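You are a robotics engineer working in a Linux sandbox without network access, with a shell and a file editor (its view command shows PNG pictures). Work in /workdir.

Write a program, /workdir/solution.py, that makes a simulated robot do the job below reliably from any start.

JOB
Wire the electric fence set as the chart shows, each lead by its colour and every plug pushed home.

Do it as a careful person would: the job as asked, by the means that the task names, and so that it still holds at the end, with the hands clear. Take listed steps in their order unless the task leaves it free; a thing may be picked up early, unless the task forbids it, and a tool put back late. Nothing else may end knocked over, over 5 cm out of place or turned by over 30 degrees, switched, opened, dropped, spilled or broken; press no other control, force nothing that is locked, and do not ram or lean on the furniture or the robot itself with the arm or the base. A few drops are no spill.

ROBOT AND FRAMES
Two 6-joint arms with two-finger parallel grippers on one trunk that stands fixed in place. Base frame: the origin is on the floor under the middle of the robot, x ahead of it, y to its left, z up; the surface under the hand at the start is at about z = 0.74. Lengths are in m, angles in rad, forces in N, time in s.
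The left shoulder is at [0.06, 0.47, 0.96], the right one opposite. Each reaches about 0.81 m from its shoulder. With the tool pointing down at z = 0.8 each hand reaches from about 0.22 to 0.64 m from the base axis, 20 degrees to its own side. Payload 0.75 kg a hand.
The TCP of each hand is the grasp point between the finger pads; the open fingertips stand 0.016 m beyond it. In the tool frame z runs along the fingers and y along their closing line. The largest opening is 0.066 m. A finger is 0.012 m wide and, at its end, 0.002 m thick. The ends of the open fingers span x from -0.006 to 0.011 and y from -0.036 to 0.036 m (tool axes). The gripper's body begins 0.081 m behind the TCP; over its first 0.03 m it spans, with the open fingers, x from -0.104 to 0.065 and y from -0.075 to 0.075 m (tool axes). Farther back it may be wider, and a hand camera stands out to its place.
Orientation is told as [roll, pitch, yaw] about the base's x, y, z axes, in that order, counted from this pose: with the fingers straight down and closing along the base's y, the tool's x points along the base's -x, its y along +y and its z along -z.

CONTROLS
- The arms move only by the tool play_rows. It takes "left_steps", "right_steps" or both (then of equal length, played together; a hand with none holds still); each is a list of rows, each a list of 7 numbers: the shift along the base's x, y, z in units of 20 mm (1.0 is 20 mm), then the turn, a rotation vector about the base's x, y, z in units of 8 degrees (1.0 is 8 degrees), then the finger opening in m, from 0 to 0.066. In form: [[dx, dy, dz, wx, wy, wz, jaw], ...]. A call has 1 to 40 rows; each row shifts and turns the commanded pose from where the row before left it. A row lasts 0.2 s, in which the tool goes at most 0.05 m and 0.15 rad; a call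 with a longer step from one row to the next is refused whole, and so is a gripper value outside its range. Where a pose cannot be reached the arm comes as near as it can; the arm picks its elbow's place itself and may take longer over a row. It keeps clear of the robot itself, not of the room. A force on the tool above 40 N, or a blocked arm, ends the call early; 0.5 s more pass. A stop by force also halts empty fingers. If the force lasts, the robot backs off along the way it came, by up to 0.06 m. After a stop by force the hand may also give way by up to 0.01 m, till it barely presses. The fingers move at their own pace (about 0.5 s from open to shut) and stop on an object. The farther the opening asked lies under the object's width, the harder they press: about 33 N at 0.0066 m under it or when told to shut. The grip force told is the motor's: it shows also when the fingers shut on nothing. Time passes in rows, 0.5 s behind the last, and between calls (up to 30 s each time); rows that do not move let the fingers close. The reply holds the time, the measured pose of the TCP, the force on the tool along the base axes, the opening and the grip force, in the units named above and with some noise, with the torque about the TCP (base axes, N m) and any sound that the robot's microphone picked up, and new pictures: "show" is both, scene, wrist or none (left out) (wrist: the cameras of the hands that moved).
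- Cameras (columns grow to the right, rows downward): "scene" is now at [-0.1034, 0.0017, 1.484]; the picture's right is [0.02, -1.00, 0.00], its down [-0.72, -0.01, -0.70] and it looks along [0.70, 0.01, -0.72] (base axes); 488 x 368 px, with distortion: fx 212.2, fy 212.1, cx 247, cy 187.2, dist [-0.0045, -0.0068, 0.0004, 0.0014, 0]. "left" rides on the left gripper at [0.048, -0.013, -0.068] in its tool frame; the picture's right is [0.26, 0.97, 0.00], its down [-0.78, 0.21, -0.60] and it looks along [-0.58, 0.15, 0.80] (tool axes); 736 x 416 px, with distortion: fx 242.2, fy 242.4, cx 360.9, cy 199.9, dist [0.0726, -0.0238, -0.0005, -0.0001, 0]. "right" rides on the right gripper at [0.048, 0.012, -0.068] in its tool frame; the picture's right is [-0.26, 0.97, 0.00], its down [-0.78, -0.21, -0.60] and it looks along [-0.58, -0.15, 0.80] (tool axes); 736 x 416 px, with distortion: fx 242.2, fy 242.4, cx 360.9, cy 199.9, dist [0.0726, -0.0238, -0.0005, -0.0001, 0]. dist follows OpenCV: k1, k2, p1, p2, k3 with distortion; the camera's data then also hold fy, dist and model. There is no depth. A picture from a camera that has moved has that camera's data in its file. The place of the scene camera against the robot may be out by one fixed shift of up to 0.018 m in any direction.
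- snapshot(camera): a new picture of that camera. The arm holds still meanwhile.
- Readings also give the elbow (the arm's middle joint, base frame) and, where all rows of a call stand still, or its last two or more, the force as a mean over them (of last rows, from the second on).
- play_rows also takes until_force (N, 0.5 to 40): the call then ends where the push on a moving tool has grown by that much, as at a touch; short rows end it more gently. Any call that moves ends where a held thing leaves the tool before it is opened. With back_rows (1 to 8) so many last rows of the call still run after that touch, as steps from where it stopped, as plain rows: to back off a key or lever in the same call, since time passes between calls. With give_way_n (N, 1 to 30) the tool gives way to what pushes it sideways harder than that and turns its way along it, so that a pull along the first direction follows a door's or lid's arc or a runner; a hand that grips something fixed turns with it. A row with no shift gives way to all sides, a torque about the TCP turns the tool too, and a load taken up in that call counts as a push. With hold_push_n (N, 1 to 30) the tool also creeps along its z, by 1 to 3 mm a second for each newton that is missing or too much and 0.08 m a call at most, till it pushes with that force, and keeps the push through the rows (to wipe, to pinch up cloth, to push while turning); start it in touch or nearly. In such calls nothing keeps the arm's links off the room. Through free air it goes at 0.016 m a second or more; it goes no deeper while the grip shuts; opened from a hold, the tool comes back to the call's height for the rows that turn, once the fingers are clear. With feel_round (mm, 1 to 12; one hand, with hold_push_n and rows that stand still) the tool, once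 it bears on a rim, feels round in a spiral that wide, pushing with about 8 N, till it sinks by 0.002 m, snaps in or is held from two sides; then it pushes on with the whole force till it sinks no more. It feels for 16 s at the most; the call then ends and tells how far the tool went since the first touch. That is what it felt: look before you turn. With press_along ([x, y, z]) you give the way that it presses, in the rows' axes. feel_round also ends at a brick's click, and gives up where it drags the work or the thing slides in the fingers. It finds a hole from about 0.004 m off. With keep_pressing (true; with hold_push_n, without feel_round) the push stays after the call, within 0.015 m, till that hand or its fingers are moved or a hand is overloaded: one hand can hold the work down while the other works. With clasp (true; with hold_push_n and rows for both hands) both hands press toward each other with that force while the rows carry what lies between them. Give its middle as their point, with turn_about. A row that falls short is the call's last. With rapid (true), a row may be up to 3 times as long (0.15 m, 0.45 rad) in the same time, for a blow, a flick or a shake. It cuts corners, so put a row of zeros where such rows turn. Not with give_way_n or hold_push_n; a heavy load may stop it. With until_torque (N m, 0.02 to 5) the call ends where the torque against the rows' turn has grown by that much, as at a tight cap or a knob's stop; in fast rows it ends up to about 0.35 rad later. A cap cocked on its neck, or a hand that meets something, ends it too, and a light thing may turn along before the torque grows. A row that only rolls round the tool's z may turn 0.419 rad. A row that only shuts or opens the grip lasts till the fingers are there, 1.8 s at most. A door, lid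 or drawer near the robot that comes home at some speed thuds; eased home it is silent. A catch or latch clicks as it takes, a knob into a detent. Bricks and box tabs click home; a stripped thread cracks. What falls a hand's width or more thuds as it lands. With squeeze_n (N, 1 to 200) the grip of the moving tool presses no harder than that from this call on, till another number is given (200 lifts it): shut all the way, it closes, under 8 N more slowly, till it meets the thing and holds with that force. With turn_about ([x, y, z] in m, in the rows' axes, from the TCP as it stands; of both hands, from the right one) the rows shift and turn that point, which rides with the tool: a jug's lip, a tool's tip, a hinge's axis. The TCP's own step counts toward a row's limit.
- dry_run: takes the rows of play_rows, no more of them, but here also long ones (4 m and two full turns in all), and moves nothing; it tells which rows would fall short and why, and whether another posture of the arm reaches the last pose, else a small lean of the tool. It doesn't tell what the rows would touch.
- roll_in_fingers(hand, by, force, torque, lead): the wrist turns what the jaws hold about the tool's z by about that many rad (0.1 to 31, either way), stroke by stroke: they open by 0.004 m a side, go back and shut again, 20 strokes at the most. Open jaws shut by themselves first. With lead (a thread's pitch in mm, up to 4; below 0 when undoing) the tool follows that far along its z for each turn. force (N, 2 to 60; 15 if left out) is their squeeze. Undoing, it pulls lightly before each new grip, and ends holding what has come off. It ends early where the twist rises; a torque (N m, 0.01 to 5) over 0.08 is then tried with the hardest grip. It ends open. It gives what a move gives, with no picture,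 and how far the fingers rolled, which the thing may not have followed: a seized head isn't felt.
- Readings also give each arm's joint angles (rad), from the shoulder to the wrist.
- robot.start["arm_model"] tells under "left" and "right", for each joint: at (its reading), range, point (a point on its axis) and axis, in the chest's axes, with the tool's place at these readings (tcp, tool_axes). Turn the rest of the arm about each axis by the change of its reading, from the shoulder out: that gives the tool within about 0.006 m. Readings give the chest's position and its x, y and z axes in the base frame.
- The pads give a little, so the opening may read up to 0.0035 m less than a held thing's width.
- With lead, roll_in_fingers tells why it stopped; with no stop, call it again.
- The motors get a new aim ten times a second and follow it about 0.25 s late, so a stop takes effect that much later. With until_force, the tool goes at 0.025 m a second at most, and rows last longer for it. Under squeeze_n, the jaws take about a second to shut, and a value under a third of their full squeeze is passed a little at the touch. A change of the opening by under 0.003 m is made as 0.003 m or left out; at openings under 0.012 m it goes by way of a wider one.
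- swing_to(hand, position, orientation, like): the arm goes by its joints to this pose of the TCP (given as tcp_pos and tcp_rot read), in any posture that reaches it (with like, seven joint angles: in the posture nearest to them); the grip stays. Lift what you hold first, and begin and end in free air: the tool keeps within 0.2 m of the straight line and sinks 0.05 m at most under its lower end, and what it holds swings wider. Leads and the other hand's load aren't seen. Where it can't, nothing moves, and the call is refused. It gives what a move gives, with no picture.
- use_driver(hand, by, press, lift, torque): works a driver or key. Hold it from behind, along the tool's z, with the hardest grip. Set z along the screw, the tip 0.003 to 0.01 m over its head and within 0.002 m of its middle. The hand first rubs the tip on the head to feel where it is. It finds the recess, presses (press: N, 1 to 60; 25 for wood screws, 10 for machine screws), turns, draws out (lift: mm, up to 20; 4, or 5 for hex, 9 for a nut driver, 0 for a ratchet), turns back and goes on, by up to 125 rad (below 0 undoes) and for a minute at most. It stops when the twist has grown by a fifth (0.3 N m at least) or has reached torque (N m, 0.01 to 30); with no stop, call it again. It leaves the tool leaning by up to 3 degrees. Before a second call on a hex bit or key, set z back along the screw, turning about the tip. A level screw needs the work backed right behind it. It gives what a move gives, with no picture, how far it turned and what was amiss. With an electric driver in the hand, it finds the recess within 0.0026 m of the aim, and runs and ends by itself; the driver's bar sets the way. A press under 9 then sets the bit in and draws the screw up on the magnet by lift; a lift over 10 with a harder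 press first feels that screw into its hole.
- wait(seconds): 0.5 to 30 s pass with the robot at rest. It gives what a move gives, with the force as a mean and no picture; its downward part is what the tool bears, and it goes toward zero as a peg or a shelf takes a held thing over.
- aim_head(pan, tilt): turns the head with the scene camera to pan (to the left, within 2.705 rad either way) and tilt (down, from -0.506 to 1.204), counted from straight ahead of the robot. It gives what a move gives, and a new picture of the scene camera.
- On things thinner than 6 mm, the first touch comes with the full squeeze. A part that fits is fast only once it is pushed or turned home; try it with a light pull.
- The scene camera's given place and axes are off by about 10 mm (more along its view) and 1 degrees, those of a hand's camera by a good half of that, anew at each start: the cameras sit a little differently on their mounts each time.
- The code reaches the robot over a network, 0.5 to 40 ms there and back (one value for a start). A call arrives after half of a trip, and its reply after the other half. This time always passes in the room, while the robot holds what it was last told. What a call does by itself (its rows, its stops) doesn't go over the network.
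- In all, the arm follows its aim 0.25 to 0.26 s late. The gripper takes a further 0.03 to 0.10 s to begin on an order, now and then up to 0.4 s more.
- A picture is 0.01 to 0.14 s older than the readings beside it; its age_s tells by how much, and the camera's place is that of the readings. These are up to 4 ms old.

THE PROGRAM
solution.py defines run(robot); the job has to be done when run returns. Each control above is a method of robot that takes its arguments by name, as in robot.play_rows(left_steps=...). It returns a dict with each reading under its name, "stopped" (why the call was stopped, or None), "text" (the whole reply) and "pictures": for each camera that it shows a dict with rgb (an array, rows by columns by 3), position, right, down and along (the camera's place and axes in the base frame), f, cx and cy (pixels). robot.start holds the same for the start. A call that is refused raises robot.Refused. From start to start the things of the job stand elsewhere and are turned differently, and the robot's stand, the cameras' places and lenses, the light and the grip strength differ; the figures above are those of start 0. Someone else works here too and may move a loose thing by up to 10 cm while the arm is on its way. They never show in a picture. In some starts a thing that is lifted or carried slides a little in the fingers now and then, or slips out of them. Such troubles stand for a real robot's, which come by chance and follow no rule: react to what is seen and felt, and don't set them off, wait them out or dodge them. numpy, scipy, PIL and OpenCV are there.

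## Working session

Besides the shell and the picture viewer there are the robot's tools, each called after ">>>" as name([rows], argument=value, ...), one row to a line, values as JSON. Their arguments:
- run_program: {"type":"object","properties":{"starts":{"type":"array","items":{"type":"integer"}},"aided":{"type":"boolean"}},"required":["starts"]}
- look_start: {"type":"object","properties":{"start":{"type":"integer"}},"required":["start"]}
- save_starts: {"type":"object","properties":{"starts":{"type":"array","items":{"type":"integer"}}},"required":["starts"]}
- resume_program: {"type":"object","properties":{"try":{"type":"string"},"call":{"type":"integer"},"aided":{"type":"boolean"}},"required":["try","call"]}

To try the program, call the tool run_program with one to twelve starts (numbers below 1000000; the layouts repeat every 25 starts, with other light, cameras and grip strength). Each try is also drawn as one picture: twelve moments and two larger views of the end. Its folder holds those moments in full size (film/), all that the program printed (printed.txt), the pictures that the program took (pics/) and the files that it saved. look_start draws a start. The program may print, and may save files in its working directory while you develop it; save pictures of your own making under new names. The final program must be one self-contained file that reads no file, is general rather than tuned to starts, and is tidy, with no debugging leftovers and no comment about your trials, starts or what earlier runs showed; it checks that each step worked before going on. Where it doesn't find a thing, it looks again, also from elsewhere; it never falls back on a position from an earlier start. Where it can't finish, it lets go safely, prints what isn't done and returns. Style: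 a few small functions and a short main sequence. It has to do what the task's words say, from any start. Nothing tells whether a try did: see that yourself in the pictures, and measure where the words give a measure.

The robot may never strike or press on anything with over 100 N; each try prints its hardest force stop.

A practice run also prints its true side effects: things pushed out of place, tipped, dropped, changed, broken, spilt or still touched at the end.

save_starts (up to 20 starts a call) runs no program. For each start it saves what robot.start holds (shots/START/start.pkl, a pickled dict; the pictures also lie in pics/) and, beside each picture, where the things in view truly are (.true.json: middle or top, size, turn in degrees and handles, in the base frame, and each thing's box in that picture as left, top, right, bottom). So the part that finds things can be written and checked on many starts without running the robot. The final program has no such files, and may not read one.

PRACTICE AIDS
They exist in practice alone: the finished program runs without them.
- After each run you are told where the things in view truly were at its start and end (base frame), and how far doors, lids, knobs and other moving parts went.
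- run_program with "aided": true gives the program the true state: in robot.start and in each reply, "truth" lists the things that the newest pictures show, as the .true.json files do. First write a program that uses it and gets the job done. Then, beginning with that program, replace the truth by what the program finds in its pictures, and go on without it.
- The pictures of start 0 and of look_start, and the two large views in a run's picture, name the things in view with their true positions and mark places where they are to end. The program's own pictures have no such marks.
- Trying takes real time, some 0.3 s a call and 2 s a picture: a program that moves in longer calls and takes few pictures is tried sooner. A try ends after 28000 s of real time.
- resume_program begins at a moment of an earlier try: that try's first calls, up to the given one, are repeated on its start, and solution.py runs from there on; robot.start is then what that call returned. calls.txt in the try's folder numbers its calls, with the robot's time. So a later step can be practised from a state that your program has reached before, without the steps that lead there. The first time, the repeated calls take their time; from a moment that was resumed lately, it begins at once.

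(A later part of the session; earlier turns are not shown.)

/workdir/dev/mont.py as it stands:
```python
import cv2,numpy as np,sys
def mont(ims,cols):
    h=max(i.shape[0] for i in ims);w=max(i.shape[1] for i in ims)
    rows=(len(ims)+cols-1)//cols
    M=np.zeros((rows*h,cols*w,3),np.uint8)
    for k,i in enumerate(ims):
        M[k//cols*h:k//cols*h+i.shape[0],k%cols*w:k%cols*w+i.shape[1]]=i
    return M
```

```bash
cd /workdir; ls; ls dev dev/src; cat dev/build.sh; cat dev/src/p1_geometry.py
```

```text
dev
pics
runs
shots
solution.py
start0
view
dev:
__pycache__
arm.py
ba.pkl
ba.py
ba2.py
build.sh
core.py
det.pkl
det.py
ekf.py
fing.pkl
fingfit.py
geo.py
kin.py
lin.pkl
mont.py
ortho.png
ortho.py
plot.py
r12.pkl
rb.py
replay12.py
ring.py
sfm.pkl
sfm.py
show.py
src
tips.py
tplug.py
vis.py

dev/src:
p1_geometry.py
p2_vision.py
p3_arm.py
#!/bin/sh
cd /workdir; cat dev/src/p*.py > dev/core.py
"""Wires the electric fence set: each lead's two plugs go into the sockets that the chart names."""
import itertools

import cv2
import numpy as np
from scipy.optimize import minimize
from scipy.spatial.transform import Rotation

# The sockets from left to right, with their places along the row of devices.
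SOCKETS = {"panel OUT": 0.370, "battery CHARGE": 0.240, "battery LOAD": 0.170, "energizer POWER": 0.060,
           "energizer GROUND": 0.0, "energizer FENCE": -0.060, "arrester IN": -0.165, "arrester OUT": -0.225,
           "tester FENCE": -0.330, "tester GROUND": -0.390}
CHART = {"yellow": ("panel OUT", "battery CHARGE"), "black": ("battery LOAD", "energizer POWER"),
         "red": ("energizer FENCE", "arrester IN"), "blue": ("arrester OUT", "tester FENCE"),
         "green": ("energizer GROUND", "tester GROUND")}
TABLE_Z, PLUG_Z, SOCKET_Z = 0.740, 0.746, 0.792
BODY = 0.028
WOOD = np.array([200.0, 165.0, 115.0])
DOWN = np.diag([-1.0, 1.0, -1.0, 1.0])
JOINTS = [0, 1, 3, 4, 5, 6]
OPEN, NARROW, HELD = 0.066, 0.026, 0.012
# A finger's outline near its end, in the tool frame, y counted outward from its pad.
FINGER = np.array([[-0.0104, 0, -0.034], [-0.0017, 0, 0.016], [0.009, 0, 0.016], [0.018, 0.025, -0.034]])


# ---------------------------------------------------------------- geometry

def pose(shift=(0, 0, 0), turn=(0, 0, 0)):
    matrix = np.eye(4)
    matrix[:3, :3] = cv2.Rodrigues(np.array(turn, float))[0]
    matrix[:3, 3] = shift
    return matrix


def carry(frame, points):
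    return points @ frame[:3, :3].T + frame[:3, 3]


def gap(start, end):
    """The shift and the turn that lead from one pose to another."""
    return np.r_[end[:3, 3] - start[:3, 3], Rotation.from_matrix(end[:3, :3] @ start[:3, :3].T).as_rotvec()]


def distance(start, end):
    return np.linalg.norm(end[:3, 3] - start[:3, 3])


def leaning(tilt, roll=0.0):
    """The tool's orientation with its fingers tilted forward, then rolled about the forward axis."""
    return pose(turn=[np.radians(roll), 0, 0]) @ pose(turn=[0, -np.radians(tilt), 0]) @ DOWN


def plane(xs, ys, zs):
    return np.stack(np.meshgrid(xs, ys, zs, indexing="ij"), -1).squeeze()


class View:
    """A picture and the pose of its camera."""

    def __init__(self, picture):
        self.rgb = picture["rgb"]
        self.focal = np.array([picture["f"], picture["fy"]])
        self.centre = np.array([picture["cx"], picture["cy"]])
        self.dist = picture["dist"]
        axes = np.transpose([picture["right"], picture["down"], picture["along"]])
        self.camera = pose(picture["position"], Rotation.from_matrix(axes).as_rotvec())

    def project(self, points, camera=None):
        camera = self.camera if camera is None else camera
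        local = (points - camera[:3, 3]) @ camera[:3, :3]
        depth = np.maximum(local[..., 2], np.hypot(local[..., 0], local[..., 1]) / 2 + 1e-9)
        a, b = local[..., 0] / depth, local[..., 1] / depth
        k1, k2, p1, p2, k3 = self.dist
        r = a * a + b * b
        gain = 1 + r * (k1 + r * (k2 + r * k3))
        bent = [a * gain + 2 * p1 * a * b + p2 * (r + 2 * a * a), b * gain + 2 * p2 * a * b + p1 * (r + 2 * b * b)]
        return np.stack(bent, -1) * self.focal + self.centre

    def sample(self, image, points):
        return cv2.remap(image, self.project(points).astype("f4"), None, cv2.INTER_LINEAR)
```

```bash
cd /workdir; cat dev/src/p2_vision.py
```

```text
# ---------------------------------------------------------------- seeing

def peaks(score, least, spacing):
    return np.argwhere((score > least) & (score == cv2.dilate(score, np.ones((spacing, spacing)))))


def fit_outline(score, outlines, start, steps):
    """Moves convex outlines, given in pixels by outlines(x), till they cover the most score.

    Returns x and by how much the score inside stands out from that around them (2 at best)."""
    corners = np.concatenate(outlines(start))
    size = np.clip(np.ptp(corners, axis=0), 0, 400).astype(int) + 80
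    low = corners.min(0).astype(int) - 40
    patch = cv2.resize(cv2.warpAffine(score, np.c_[np.eye(2), -low], size.tolist()), None, fx=3, fy=3)

    def cover(z):
        mask = np.zeros(patch.shape, np.uint8)
        for points in outlines(start + z * steps):
            cv2.fillConvexPoly(mask, cv2.convexHull((((points - low) * 3 + 1) * 16).astype("i4")), 1, shift=4)
        return mask

    def loss(z):
        mask = cover(z)
        return z @ z - cv2.mean(patch, mask)[0] * cv2.countNonZero(mask) / 9

    z = np.zeros(len(start))
    for stride in (1.0, -0.4):
        simplex = z + stride * np.eye(len(z) + 1, len(z), -1)
        z = minimize(loss, z, method="Nelder-Mead", options=dict(initial_simplex=simplex, xatol=0.02, fatol=1)).x
    mask = cover(z)
    away = cv2.distanceTransform(1 - mask, cv2.DIST_L2, 3) / np.sqrt(mask.sum() + 1)
    halo = ((away > 0.05) & (away < 0.22)).astype(np.uint8)
    return start + z * steps, cv2.mean(patch, mask)[0] - cv2.mean(patch, halo)[0]


def finger_shadow(views):
    """Positive where all the pictures are dark, as they are on the fingers."""
    red = np.max([view.rgb[..., 0] for view in views], 0).astype("f4")
    return np.clip((0.62 * np.percentile(red, 85) - red) / 30, -1, 1).astype("f4")


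def fit_mount(view, mount, shadow):
    """Shifts the camera's place on the gripper till the open fingertips are where the pictures show them."""
    fingers = [(FINGER + [0, OPEN / 2, 0]) * [1, side, 1] for side in (1, -1)]
    for reach in (70, 45):
        window = np.zeros_like(shadow)
        for finger in fingers:
            cv2.circle(window, view.project(finger[1:3].mean(0), mount).astype(int), reach, 1, -1)
        shift, _ = fit_outline(shadow * window, lambda x: [view.project(f, pose(x) @ mount) for f in fingers],
                               np.zeros(3), 0.006)
        mount = pose(shift) @ mount
    return mount


def find_rings(view, board, scales):
    """The pixels at which the bright ring of a socket shows."""
    step = 0.0006
    x, y, z = carry(np.linalg.inv(board), view.camera[:3, 3])
    away = np.hypot(x, z)
    face = carry(board, plane(0, y + np.arange(-1.5 * away, 1.5 * away, step), np.arange(-0.07, 0.07, step)))
    grey = view.sample(np.sqrt(view.rgb.mean(2) + 5), face)
    best = np.zeros_like(grey)
    for scale, size in itertools.product(scales, (0.00275, 0.00375)):
        radius = np.hypot(*np.mgrid[-22:23, -22:23]) * step / scale
        disc = (radius < 0.0085) / np.sum(radius < 0.0085)
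        ring = np.exp(-0.5 * ((radius - size) / np.hypot(0.0005, 0.85 * away / view.focal[0] / scale)) ** 2)
        ring -= np.sum(ring * disc)
        mean = cv2.filter2D(grey, -1, disc)
        spread = np.sqrt(np.abs(cv2.filter2D(grey * grey, -1, disc) - mean * mean) + 0.01)
        match = cv2.filter2D(grey, -1, ring * disc) / spread / np.sqrt(np.sum(ring * ring * disc))
        best = np.maximum(best, match * (spread < 0.2 * mean))
    rings = []
    for i, j in peaks(best[2:-2, 2:-2], 0.78, 15):
        weight = np.maximum(best[i:i + 5, j:j + 5] - 0.75 * best[i + 2, j + 2], 0)
        rings.append(view.project(np.tensordot(weight / weight.sum(), face[i:i + 5, j:j + 5], 2)))
    return rings


def colour_score(view, colour):
    """From 1 where a pixel has the colour to -1 where it has not, judged against the table's wood."""
    some = view.rgb.reshape(-1, 3)[::23].astype(float)
    wood = some[(some[:, 0] > 1.3 * some[:, 2]) & (some[:, 0] > 1.05 * some[:, 1]) & (some[:, 0] > 110)]
    wood = np.median(wood, 0) if len(wood) > 200 else WOOD
    r, g, b = cv2.split(cv2.GaussianBlur(((view.rgb + 5.0) / (wood + 5)).astype("f4"), (0, 0), 0.6))
    redder, bluer = np.log(r / g), np.log(b / g)
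    margins = {"yellow": [-bluer - 2 * redder - 0.3, 2 * (redder + 0.38), g - 0.3],
               "black": [1.5 * (0.47 - r + 0.25 * bluer), 0.4 - abs(redder + 0.1), 0.55 - abs(bluer - 0.22)],
               "red": [redder - 0.35],
               "blue": [bluer - 0.68, -redder - 0.25],
               "green": [-redder - 0.42, 0.3 - bluer]}
    return np.clip(np.min(margins[colour], 0) / 0.15, -1, 1)


def plug_parts():
    """The corners of a plug's body and of its sleeve, about the body's middle; x runs toward the pin."""
    signs = np.array(list(itertools.product((-1, 1), repeat=3)))
    body = [signs * ([BODY / 2, 0.0065, 0.0065] - 0.0013 * (1 - keep)) for keep in np.eye(3)]
    circle = np.c_[np.zeros(8), np.cos(np.arange(8) * np.pi / 4), np.sin(np.arange(8) * np.pi / 4)]
    sleeve = [circle * radius - [BODY / 2 + back, 0, 0] for back, radius in ((0, 0.0046), (0.012, 0.0033))]
    return np.concatenate(body), np.concatenate(sleeve)


def fit_plug(view, score, guess, steps):
    """The plug's pose near a guess, and how well it stands out; steps tells how free each shift and turn is."""
    parts, free = plug_parts(), np.eye(6)[np.flatnonzero(steps)]

    def place(x):
        return guess @ pose(*np.split(x @ free, 2))

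    x, contrast = fit_outline(score, lambda x: [view.project(carry(place(x), part)) for part in parts],
                              np.zeros(len(free)), free @ steps)
    return place(x), contrast


def find_plugs(view, colour, board, shadow):
    """The poses of the plugs of a colour that lie on the table in plain view, the clearest first."""
    plain = (cv2.dilate(shadow, np.ones((5, 5))) < 0).astype("f4")
    score = colour_score(view, colour) * plain
    table = carry(board, plane(np.arange(-0.36, -0.018, 0.001), np.arange(-0.62, 0.62, 0.001), PLUG_Z - SOCKET_Z))
    flat = view.sample(score + 1, table) - 1
    thick = cv2.blur(flat, (9, 9)) + 0.5 * cv2.blur(flat, (19, 19)) - 0.5 * np.maximum(cv2.blur(flat, (61, 61)), -0.4)
    spine = plane(np.arange(-0.02, 0.021, 0.002), [-0.002, 0.002], 0)
    tail = plane(np.arange(-0.04, -0.029, 0.002), np.arange(-0.008, 0.009, 0.001), -0.001)
    found = []
    for spot in sorted(peaks(thick, 0.8, 21), key=lambda spot: -thick[tuple(spot)])[:6]:
        frames = [pose(table[tuple(spot)], [0, 0, yaw]) for yaw in np.arange(12) * np.pi / 12]
        along = max(frames, key=lambda frame: view.sample(score, carry(frame, spine)).sum())
        fits = [fit_plug(view, score, along @ pose(turn=[0, 0, yaw]), [0.004, 0.003, 0, 0, 0, 0.2]) for yaw in (0, np.pi)]
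        plug, contrast = max(fits, key=lambda fit: fit[1] + 0.2 * view.sample(score, carry(fit[0], tail)).max(1).mean())
        if contrast > 1.1 and view.sample(plain, carry(plug, spine * 1.4)).mean() > 0.9:
            found.append((contrast, plug))
    return distinct([plug for _, plug in sorted(found, key=lambda fit: -fit[0])])


def distinct(plugs):
    return [plug for n, plug in enumerate(plugs) if all(distance(plug, other) > 0.013 for other in plugs[:n])]


def locate_board(view):
    """Roughly where the energizer's middle socket is, from the green and the yellow box in the scene picture."""
    xs, ys = np.arange(0.35, 0.8, 0.004), np.arange(-0.7, 0.5, 0.004)
    points = plane(xs, ys, 0.81)
    green, yellow = [view.sample(colour_score(view, colour) + 1, points) for colour in ("green", "yellow")]
    green, yellow = cv2.blur(green, (47, 25)), np.roll(cv2.blur(yellow, (31, 23)), 90, 1)
    both = cv2.GaussianBlur(green * yellow, (0, 0), 3)
    return points[np.unravel_index(both.argmax(), both.shape)][:2] - [0.06, 0] if both.max() > 0.3 else None
```

```bash
cd /workdir; cat dev/src/p3_arm.py; cat dev/arm.py; cat dev/tplug.py
```

```text
# ---------------------------------------------------------------- the arms

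class Arm:
    """One arm. Its poses are true ones: the readings, mended by the errors that the pictures have shown."""

    def __init__(self, robot, side):
        model, chest = robot.start["arm_model"][side], np.array(robot.start["chest position"])
        self.robot, self.side, self.sign = robot, side, 1 if side == "left" else -1
        self.zero, self.axes = np.array(model["at"])[JOINTS], np.array(model["axis"])[JOINTS]
        self.pivots = np.array(model["point"])[JOINTS] + chest
        self.rest = pose(model["tcp"] + chest, Rotation.from_matrix(np.transpose(model["tool_axes"])).as_rotvec())
        self.read(robot.start)
        self.aim, self.jaw, self.error = self.q, OPEN, np.zeros(15)
        self.told_mount = np.linalg.inv(self.chain(self.q)[0]) @ View(robot.start["pictures"][side]).camera
        self.mount = self.told_mount

    def read(self, reply):
        self.q = np.array(reply[self.side + "_joint angles"])[JOINTS]
        self.width = reply[self.side + "_width"]

    def chain(self, q):
        """The tool's pose and its Jacobian by the arm's model."""
        frame, axes, pivots = np.eye(4), [], []
        for axis, pivot, angle in zip(self.axes, self.pivots, q - self.zero):
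            axes.append(frame[:3, :3] @ axis)
            pivots.append(carry(frame, pivot))
            frame = frame @ pose(pivot, axis * angle) @ pose(-pivot)
        frame = frame @ self.rest
        return frame, np.r_[np.cross(axes, frame[:3, 3] - pivots).T, np.transpose(axes)]

    def tool(self, q=None, error=None):
        q, error = self.q if q is None else q, self.error if error is None else error
        return pose(error[6:9]) @ self.chain(q + error[:6])[0] @ pose(error[9:12], error[12:])

    def view(self, picture):
        """The picture with its camera's true pose; the told pose is finer than the joint readings."""
        view = View(picture)
        frame, jacobian = self.chain(self.q)
        miss = gap(frame, view.camera @ np.linalg.inv(self.told_mount))
        view.q = self.q + np.linalg.solve(jacobian.T @ jacobian + 1e-4 * np.eye(6), jacobian.T @ miss)
        view.camera = self.tool(view.q) @ self.mount
        return view


class Board:
    """The pose of the row of devices and both arms' errors, filtered from the sockets that the hands see."""

    def __init__(self, arms, place):
        spread = np.r_[0.02, 0.005, 0.005, [0.045] * 3, [0.003] * 3, [0.002] * 3, [0.008] * 3]
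        self.arms, self.state = arms, np.r_[place, 0, np.zeros(30)]
        self.cover = np.diag(np.r_[0.035, 0.015, 0.02, spread, spread] ** 2)

    def frame(self, state=None):
        x, y, yaw = (self.state if state is None else state)[:3]
        return pose([x, y, SOCKET_Z], [0, 0, yaw])

    def socket(self, name):
        return self.frame() @ pose([0, SOCKETS[name], 0])

    def span(self, arm):
        first = 3 + 15 * self.arms.index(arm)
        return slice(first, first + 15)

    def predict(self, arm, view):
        """The sockets' pixels in a view, and how they change with the state."""
        def pixels(state):
            camera = arm.tool(view.q, state[self.span(arm)]) @ arm.mount
            return view.project(carry(self.frame(state), plane(0, list(SOCKETS.values()), 0)), camera)
        now = pixels(self.state)
        return now, np.stack([(pixels(self.state + step) - now) * 1e5 for step in np.eye(33) * 1e-5], -1)

    def update(self, arm, views, scales=(1.0,)):
        """Takes in the rings that the views show; returns the names of their sockets."""
        rings = [(n, ring) for n, view in enumerate(views) for ring in find_rings(view, self.frame(), scales)]
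        joints = np.arange(6) + self.span(arm).start
        self.cover[joints, joints] += 0.001 ** 2
        before, gain, slope = self.state, np.zeros((33, 0)), np.zeros((0, 33))
        for slack in (0.05, 0.01, 0.0):
            pixels, slopes = zip(*[self.predict(arm, view) for view in views])

            def surprise(pairs):
                slope = np.reshape([slopes[n][k] for n, k, _ in pairs], (-1, 33))
                miss = np.ravel([ring - pixels[n][k] for n, k, ring in pairs])
                noise = np.eye(len(miss)) * (0.4 + slack * np.abs(miss).max(initial=0)) ** 2
                return miss + slope @ (self.state - before), slope, slope @ self.cover @ slope.T + noise

            def cost(pairs):
                miss, _, spread = surprise(pairs)
                return miss @ np.linalg.solve(spread, miss) + np.linalg.slogdet(spread)[1] - 22 * len(pairs)

            guesses = [[]]
            for n, ring in rings:
                near = np.flatnonzero(np.linalg.norm(pixels[n] - ring, axis=1) < 140)
                guesses = sorted(guesses + [guess + [(n, k, ring)] for guess in guesses for k in near], key=cost)[:20]
            miss, slope, spread = surprise(guesses[0])
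            gain = self.cover @ slope.T @ np.linalg.inv(spread)
            self.state = before + gain @ miss
        self.cover = self.cover - gain @ slope @ self.cover
        for each in self.arms:
            each.error = self.state[self.span(each)]
        for view in views:
            view.camera = arm.tool(view.q) @ arm.mount
        return [list(SOCKETS)[k] for _, k, _ in guesses[0]]
import numpy as np,pickle
from kin import *
BAND=np.array([3,13,9,3,5,4])*1e-3
class Log:
    def __init__(s,robot):
        s.r=robot;s.last=robot.start;s.log=[dict(name='start',kw={},r=robot.start,tag='start')];s.tag=''
    def call(s,name,**kw):
        r=getattr(s.r,name)(**kw)
        s.log.append(dict(name=name,kw=kw,r=r,tag=s.tag))
        if 'left_tcp_pos' in r: s.last=r
        x=[l for l in r['text'].split('\n') if not l.startswith(('left_','right_','time','chest','head','left joints','right joints','stops so','taken'))]
        if x: print('   >>',x,[k for k in r if not k.startswith(('left','right','chest','head'))])
        return r
    def save(s): pickle.dump(s.log,open('log.pkl','wb'))
class Arm:
    def __init__(s,io,h):
        s.io=io;s.h=h;s.K=Kin(io.r.start,h);s.jaw=0.066;s.aim=s.q;s.up=BAND.copy();s.down=-BAND
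    @property
    def q(s): return np.array(s.io.last[s.h+'_joint angles'])[J6]
    @property
    def pose(s): return np.array(s.io.last[s.h+'_tcp_pos']),rot(s.io.last[s.h+'_tcp_rot'])
    def swing(s,p,R,like=None):
        q=s.K.ik(np.array(p),R,s.q if like is None else like)
        r=s.io.call('swing_to',hand=s.h,position=list(map(float,p)),orientation=list(map(float,rpy(R))),like=list(map(float,np.insert(q,2,0))))
        s.aim=q;s.io.log[-1]['aim']=q
        return r
    def play(s,aims,rest=0,show='none',**kw):
        rows=[];p,R=s.K.fk(s.aim)
        for a in aims:
            p2,R2=s.K.fk(a);rows.append([*((p2-p)/0.02),*(np.degrees(logm(R2@R.T))/8),s.jaw]);p,R=p2,R2
        rows+=[[0,0,0,0,0,0,s.jaw]]*rest
        r=s.io.call('play_rows',**{s.h+'_steps':[[float(x) for x in w] for w in rows]},show=show,**kw)
        if len(aims):s.aim=aims[-1]
        if r['stopped'] or 'out of reach' in r['text']:
            print('  !',r['stopped'],[l for l in r['text'].split('\n') if 'reach' in l]);s.aim=s.q
        s.io.log[-1]['aim']=s.aim
        return r
    def line(s,p,R=None,step=0.02,learn=True,**kw):
        p=np.array(p,float);q=q0=s.q;p0,R0_=s.K.fk(q)
        R=R0_ if R is None else (rot(np.radians(R)) if np.ndim(R)==1 else R)
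        w=logm(R@R0_.T);n=int(max(1,np.ceil(np.linalg.norm(p-p0)/step),np.ceil(np.linalg.norm(w)/0.08)))
        aims=[];lag=s.aim-q;ref=q.copy();sg=np.zeros(6)
        for t in np.arange(1,n+1)/n:
            q=s.K.ik(p0+t*(p-p0),expm(t*w)@R0_,q)
            d=q-ref;mv=abs(d)>0.001
            sg=np.where(mv,np.sign(d),sg);ref=np.where(mv,q,ref)
            aims.append(q+np.where(sg>0,s.up,np.where(sg<0,s.down,(s.up+s.down)/2)))
        r=s.play(aims,**kw)
        if learn and not r['stopped']:
            d=s.q-q0;lag=s.aim-s.q
            s.up=np.where((sg>0)&(d>0.003),0.3*s.up+0.7*lag,s.up);s.down=np.where((sg<0)&(d<-0.003),0.3*s.down+0.7*lag,s.down)
        s.io.log[-1]['goal']=(p,R)
        if s.io.tag: print(s.io.tag,s.h[0],p.round(4),'err',((s.pose[0]-p)*1e3).round(1),np.degrees(logm(s.pose[1]@R.T)).round(1),'lag',((s.aim-s.q)*1e3).round().astype(int),'F',r[s.h+'_wrist_force'],r[s.h+'_width'])
        return r
    def grip(s,w,n=3,**kw):
        s.jaw=w;return s.play([],rest=n,**kw)
import sys;sys.path.insert(0,'/workdir/dev')
from core import *
import pickle,time
from mont import mont
R=pickle.load(open('/workdir/dev/r12.pkl','rb'));miss=[];good=[];bad=[];t0=time.time();n=0
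def crop(v,P,lab):
    X=carry(P,np.array([-.002,0,0]));u=v.project(X);r=int(.034/np.linalg.norm(X-v.camera[:3,3])*242*1.3)
    im=cv2.resize(cv2.getRectSubPix(v.rgb,(2*r,2*r),tuple(map(float,u)))[...,::-1].copy(),(120,120),interpolation=cv2.INTER_CUBIC)
    for part in plug_parts(): cv2.polylines(im,[cv2.convexHull((((v.project(carry(P,part))-u)*60/r+59.5)*16).astype('i4'))],True,(255,0,255),1,cv2.LINE_AA,4)
    im=im[::-1,::-1].copy();cv2.putText(im,lab,(1,11),0,.4,(255,255,255));return im
if __name__=='__main__':
  E=[]
  for s in R:
    T,B,V=R[s]
    for v in V[::2]:
        if v.e['r'][v.arm.side+'_width']<.06:continue
        v.camera=v.arm.tool(v.q)@v.arm.mount
        for c in CHART:
            n+=1
            found=find_plugs(v,c,B.frame(),v.arm.shadow)
            for t in T:
                if t['name']!=c+' plug':continue
                F=pose(t['centre'],[0,0,np.radians(t['yaw']+90)])@pose([.014-t['size'][2]/2,0,0]);u=v.project(carry(F,plane([-.035,0,.03],[-.015,.015],[0]).reshape(-1,3))).astype(int)
                d=np.linalg.norm(F[:3,3]-v.camera[:3,3])
                if d<.3 and (u>0).all() and (u<[735,415]).all() and v.arm.shadow[u[:,1],u[:,0]].max()<0 and not any(np.linalg.norm(gap(F,P)[:3])<.02 for P,_ in found): miss.append((0,crop(v,F,'M %d %d'%(s,d*1e3))))
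            for P,m in found:
                ts=[t for t in T if t['name']==c+' plug'];e=[]
                for t in ts:
                    F=pose(t['centre'],[0,0,np.radians(t['yaw']+90)])@pose([.014-t['size'][2]/2,0,0]);e.append(gap(F,P))
                e=min(e,key=lambda e:np.linalg.norm(e[:2]));ok=np.linalg.norm(e[:2])<.02 and abs(e[5])<.3
                (good if ok else bad).append((m,crop(v,P,'%s %d %d'%(c[:3],m*100,np.degrees(e[5])))))
                if ok:E.append(np.r_[e[:2]*1e3,np.degrees(e[5]),m])
  print('missed',len(miss))
  print(len(good),len(bad),(time.time()-t0)/n,np.percentile(E,[5,25,50,75,95],axis=0).round(2))
  good.sort(key=lambda x:x[0]);bad.sort(key=lambda x:-x[0])
  cv2.imwrite('/tmp/m.png',mont([g[1] for g in good[:26]+bad[:26]+miss[:39]],13))
```

View /workdir/start0/pics/000_scene.png

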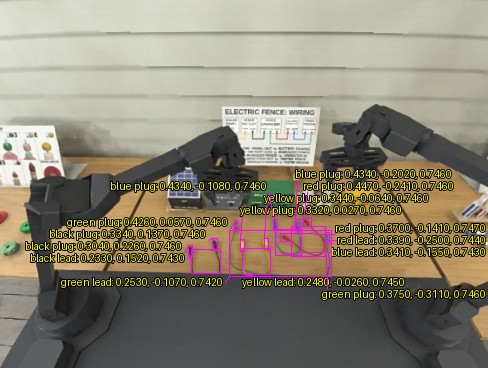

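```bash
cd /workdir; cat solution.py; ls runs runs/011*; cat dev/replay12.py dev/show.py dev/mont.py dev/kin.py; cat runs/011*/printed.txt | cut -c1-220 | head -70
```

```text
import sys;sys.path.insert(0,'/workdir/dev')
from arm import *
from vis import *
def run(robot):
    io=Log(robot);l=Arm(io,'left');r=Arm(io,'right')
    for a in(l,r): a.up[1]-=0.02;a.down[1]-=0.02;a.up[2]-=0.006;a.down[2]-=0.006
    r.swing([0.33,-0.47,1.0],rot([0,0,0]))
    l.swing([0.33,0.47,1.0],rot([0,0,0]))
    io.tag='scene'
    o,yaw=find_board(View(io.call('aim_head',pan=0.0,tilt=0.85)['pictures']['scene']));B=rz(yaw)
    print(o,np.degrees(yaw))
    io.tag=''
    rng=np.random.default_rng(int(o[0]*1e5))
    for a,sg in((l,1),(r,-1)):
        a.line([0.30,sg*0.3,0.90],[0,10,0])
        for w in(0.066,0.04,0.026,0.012):
            a.grip(w,show='wrist');io.log[-1]['tag']='finger'
        a.jaw=0.066
        ks=[0,0,1,1,2,2,3,3,4,3,2,1,0,1,2,3] if sg>0 else [9,9,8,7,7,6,6,5,4,5,6,7,8,9,7,6]
        for i,k in enumerate(ks):
            for t in range(100):
                near=i%2==0
                if i<9: d=[-.07,rng.uniform(-.02,.02),.01] if near else [-.13,rng.uniform(-.03,.03),rng.uniform(0,.09)];e=[rng.uniform(-10,10),rng.uniform(-40,-20),rng.uniform(-10,10)]
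                else: d=[-.15,rng.uniform(-.05,.05),.01];e=[rng.uniform(-5,5),rng.uniform(-35,-20),rng.uniform(-70,70)]
                p=o+B@(np.array(d)+[0,SOCKET_Y[k],0]);R=B@rot(np.radians(e))
                q=a.q;p0,R0_=a.K.fk(q);w=logm(R@R0_.T);ok=True
                for u in np.linspace(0.2,1,5):
                    q=a.K.ik(p0+u*(p-p0),expm(u*w)@R0_,q);ok&=q[1]<1.12 and q[2]>.3 and q[4]>.25 and abs(q[5])<2.8 and abs(q[3])<2.2
                if ok: break
            if ok: a.line(p,R,show='wrist');io.log[-1]['tag']='cal'
        a.line(a.pose[0]+[-.03,0,.1],[0,-10,0])
        a.swing([0.33,sg*0.47,1.0],rot([0,0,0]))
    io.save()
runs:
003_start0
004_start0
005_start0
006_start0
007_start0
008_start0
009_start0
010_start0
011_start0
012_start0
012_start13
012_start18
012_start20
012_start3
012_start7

runs/011_start0:
calls.txt
film
film.png
log.pkl
pics
printed.txt
solution.py
import sys;sys.path.insert(0,'/workdir/dev')
from core import *
import pickle,types,time,vis
np.set_printoptions(precision=1,suppress=True,linewidth=220)
def replay(s,verbose=False):
    L=pickle.load(open('/workdir/runs/012_start%d/log.pkl'%s,'rb'));rob=types.SimpleNamespace(start=L[0]['r'])
    arms=[Arm(rob,h) for h in('left','right')]
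    o,_=vis.find_board(vis.View(L[3]['r']['pictures']['scene']));B=Board(arms,o[:2]-[.025,0]);out=[]
    for a in arms:
        E=[e for e in L if e['tag'] in('cal','finger') and a.side in e['r']['pictures'] and not e['r']['stopped']]
        def V(e): a.read(e['r']);v=a.view(e['r']['pictures'][a.side]);v.e=e;v.arm=a;return v
        cal=[e for e in E if e['tag']=='cal'];first=[E[0],cal[1],cal[3],cal[5]]
        t=time.time();sh=finger_shadow([V(e) for e in first]);a.mount=fit_mount(V(E[0]),a.mount,sh);a.shadow=sh
        got=B.update(a,[V(e) for e in first],scales=(.75,.87,1,1.15,1.33))
        if verbose:print(s,a.side,'mount',a.mount[:3,3]*1e3,len(got),'board',B.state[:3]*1e3,np.sqrt(np.diag(B.cover))[:3]*1e3,a.error*1e3,'%.1fs'%(time.time()-t))
        n=0
        for e in E:
            v=V(e)
            if not any(e is f for f in first): n+=len(B.update(a,[v]))
            out.append(v)
        if verbose:print('      then',n,'board',B.state[:3]*1e3,a.error*1e3,'%.1fs'%(time.time()-t))
    return L,B,out
if __name__=='__main__':
    R={}
    for s in(0,3,7,13,18,20):
        L,B,out=replay(s,True)
        for a in B.arms:a.robot=None
        R[s]=(L[3]['r']['truth'],B,out)
    pickle.dump(R,open('/workdir/dev/r12.pkl','wb'))
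import sys;sys.path.insert(0,'/workdir/dev')
from mont import *
import pickle,glob
def load(run): return pickle.load(open(glob.glob('/workdir/runs/%03d_*/log.pkl'%run)[0],'rb'))
def pics(L): return [(i,c,p) for i,e in enumerate(L) for c,p in (e['r'].get('pictures') or {}).items()]
def img(p,c='left',lab=None,crop=None,z=1):
    im=p['rgb'][...,::-1]
    if c!='scene': im=im[::-1,::-1]
    if crop: im=im[crop[1]:crop[3],crop[0]:crop[2]]
    im=cv2.resize(np.ascontiguousarray(im),None,fx=z,fy=z,interpolation=cv2.INTER_CUBIC)
    if lab is not None: cv2.putText(im,str(lab),(4,16),0,.55,(0,0,255),2)
    return im
import cv2,numpy as np,sys
def mont(ims,cols):
    h=max(i.shape[0] for i in ims);w=max(i.shape[1] for i in ims)
    rows=(len(ims)+cols-1)//cols
    M=np.zeros((rows*h,cols*w,3),np.uint8)
    for k,i in enumerate(ims):
        M[k//cols*h:k//cols*h+i.shape[0],k%cols*w:k%cols*w+i.shape[1]]=i
    return M
import numpy as np
from scipy.spatial.transform import Rotation as Rot
R0=np.diag([-1.,1,-1])
def rot(rpy): return Rot.from_euler('xyz',rpy).as_matrix()@R0
def rpy(R): return Rot.from_matrix(R@R0).as_euler('xyz')
def expm(w): return Rot.from_rotvec(w).as_matrix()
def logm(R): return Rot.from_matrix(R).as_rotvec()
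J6=[0,1,3,4,5,6]
class Kin:
    def __init__(s,start,h):
        m=start['arm_model'][h]
        c=np.array([0,0,0.96])
        s.q0=np.array(m['at'])[J6];s.pt=np.array(m['point'])[J6]+c;s.ax=np.array(m['axis'])[J6]
        s.ax/=np.linalg.norm(s.ax,axis=1)[:,None]
        s.p0=np.array(m['tcp'])+c;s.R0=Rot.from_matrix(np.array(m['tool_axes']).T).as_matrix()
    def fk(s,q,jac=False):
        R=np.eye(3);t=np.zeros(3);A=[];P=[]
        for a,p,d in zip(s.ax,s.pt,q-s.q0):
            A.append(R@a);P.append(R@p+t)
            E=expm(a*d);t=t+R@(p-E@p);R=R@E
        p=R@s.p0+t;R=R@s.R0
        if jac:
            A=np.array(A);P=np.array(P)
            return p,R,np.r_[np.cross(A,p-P).T,A.T]
        return p,R
    def ik(s,p,R,q):
        q=np.array(q,float)
        for _ in range(30):
            a,B,J=s.fk(q,True)
            e=np.r_[p-a,logm(R@B.T)]
            d=np.linalg.solve(J.T@J+1e-6*np.eye(6),J.T@e)
            q+=d*min(1,0.4/np.abs(d).max())
            if np.abs(d).max()<1e-6:break
        return q
probe l [0.447  0.1475 0.806 ] err [ 0.6  0.4 -0.1] [0.1 0.  0.2] lag [ -1  -8 -11   0  -9  -2] F [-5.9, 6.1, 3.1] 0.0118
probe l [0.453  0.1475 0.806 ] err [-0.3 -0.2  0.1] [ 0.1 -0.  -0. ] lag [ -3  -6 -16   3  -5  -2] F [-6.6, 6.6, 2.0] 0.0118
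probe l [0.458  0.1475 0.806 ] err [-0.4  0.1 -0.4] [ 0.1 -0.  -0.1] lag [ -4  -7 -17   4  -1  -2] F [-6.6, 5.9, 3.3] 0.0118
probe l [0.466  0.1475 0.806 ] err [-3.8 -1.8 -1.6] [-0.1  0.2 -0.2] lag [-11  -6 -23   3   8  -8] F [-9.3, 8.3, 3.3] 0.0118
push [2, 0, 0] [463.5 146.  804.2] [ -0.1 -29.5  -0.1] lag [-20  -9 -20 -13   4   8] [-10.2, 6.8, 1.0]
push [3, 0, 0] [463.9 145.9 804.2] [ -0.3 -29.5   0.2] lag [-28 -11 -19 -15   2   3] [-11.1, 5.9, 0.7]
push [4, 0, 0] [464.3 146.1 804.2] [ -0.2 -29.5   0.1] lag [-34 -11 -18 -18   1   8] [-13.9, 7.4, 2.2]
push [5, 0, 0] [464.7 146.1 804.2] [ -0.4 -29.6   0.5] lag [-43 -12 -19 -15   0  -1] [-10.9, 2.2, 1.3]
push [6, 0, 0] [465.3 146.3 804. ] [ -0.5 -29.7   0.6] lag [-49 -13 -20 -13   1  -4] [-10.4, -1.3, 1.0]
push [7, 0, 0] [465.6 146.5 803.9] [ -0.5 -29.7   0.6] lag [-57 -14 -22 -14   0  -4] [-13.8, 0.5, 2.4]
push [8, 0, 0] [465.7 146.5 804.2] [ -0.5 -29.7   0.5] lag [-62 -14 -23 -16   1  -3] [-15.5, 3.6, 1.4]
push [9, 0, 0] [466.  146.6 804.3] [ -0.3 -29.7   0.1] lag [-70 -14 -24 -18   0   4] [-16.8, 3.8, 0.6]
push [10, 0, 0] [468.4 146.5 804.2] [ -0.4 -29.8   0.3] lag [-73 -19 -18 -21  -1   8] [-17.2, 3.6, 0.2]
   >> ['heard: snap'] ['stopped', 'text', 'time', 'heard', 'truth', 'pictures']
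push [11, 0, 0] [469.6 146.6 804.2] [ -0.7 -29.9   0.5] lag [-80 -19 -19 -17   0   3] [-11.2, -4.1, 0.0]
push [12, 0, 0] [470.  146.5 804.2] [ -1.3 -29.9   1.5] lag [-85 -22 -19 -20   4 -10] [-10.9, -6.8, -1.8]
push [13, 0, 0] [470.1 146.6 804.1] [ -1.3 -29.9   1.5] lag [-93 -20 -21 -21   2 -10] [-16.7, -4.4, 0.0]
push [14, 0, 0] [470.1 146.7 804.1] [ -1.3 -29.9   1.5] lag [-100  -20  -22  -23    1  -10] [-19.5, -1.0, -0.8]
push [15, 0, 0] [470.2 146.8 804.2] [ -1.2 -29.9   1.4] lag [-108  -21  -24  -24    0   -8] [-19.2, -3.5, 0.6]
push [16, 0, 0] [470.4 146.9 804.1] [ -1.3 -29.8   1.3] lag [-113  -21  -25  -28    0   -1] [-21.5, -2.3, 2.6]
push [8, 0, 0] [470.1 146.3 804. ] [ -1.2 -29.9   1.3] lag [-55 -20 -15 -16   8  -4] [-8.6, -5.4, 1.4]
push [0, 0, 0] [469.2 145.8 803.8] [ -0.7 -30.1   0.7] lag [  2 -18  -6   1  11  -8] [5.7, -3.0, -5.4]
push [-2, 0, 0] [469.  145.7 803.8] [ -0.3 -30.1   0.2] lag [ 15 -17  -1   8  12  -3] [6.9, -1.7, -4.9]
push [-4, 0, 0] [468.9 145.6 803.6] [ -0.1 -30.1  -0.1] lag [ 28 -16   1  10  14   1] [8.4, -1.9, -1.7]
push [-6, 0, 0] [468.6 145.3 803.6] [ -0.2 -30.1   0.2] lag [ 43 -15   3  12  14  -6] [13.0, -3.8, -2.8]
push [-7, 0, 0] [467.4 145.2 803.4] [  0.2 -30.1   0. ] lag [ 48 -15   4  17   8  -8] [10.3, 0.0, -1.5]
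push [-8, 0, 0] [467.3 145.2 803.4] [  0.2 -30.2   0. ] lag [ 53 -15   5  20   9 -10] [13.5, -4.1, -0.8]
push [-9, 0, 0] [464.1 144.9 803.3] [  0.9 -29.9  -0.6] lag [ 56 -14   6  16  -2  -3] [7.9, 2.6, 2.7]
   >> ['heard: pop'] ['stopped', 'text', 'time', 'heard', 'truth', 'pictures']
push [-10, 0, 0] [447.2 130.2 799.6] [  0.4 -29.3  -1.6] lag [ 20 -14  -5  13   0 -24] [4.9, -2.6, 1.7]
```

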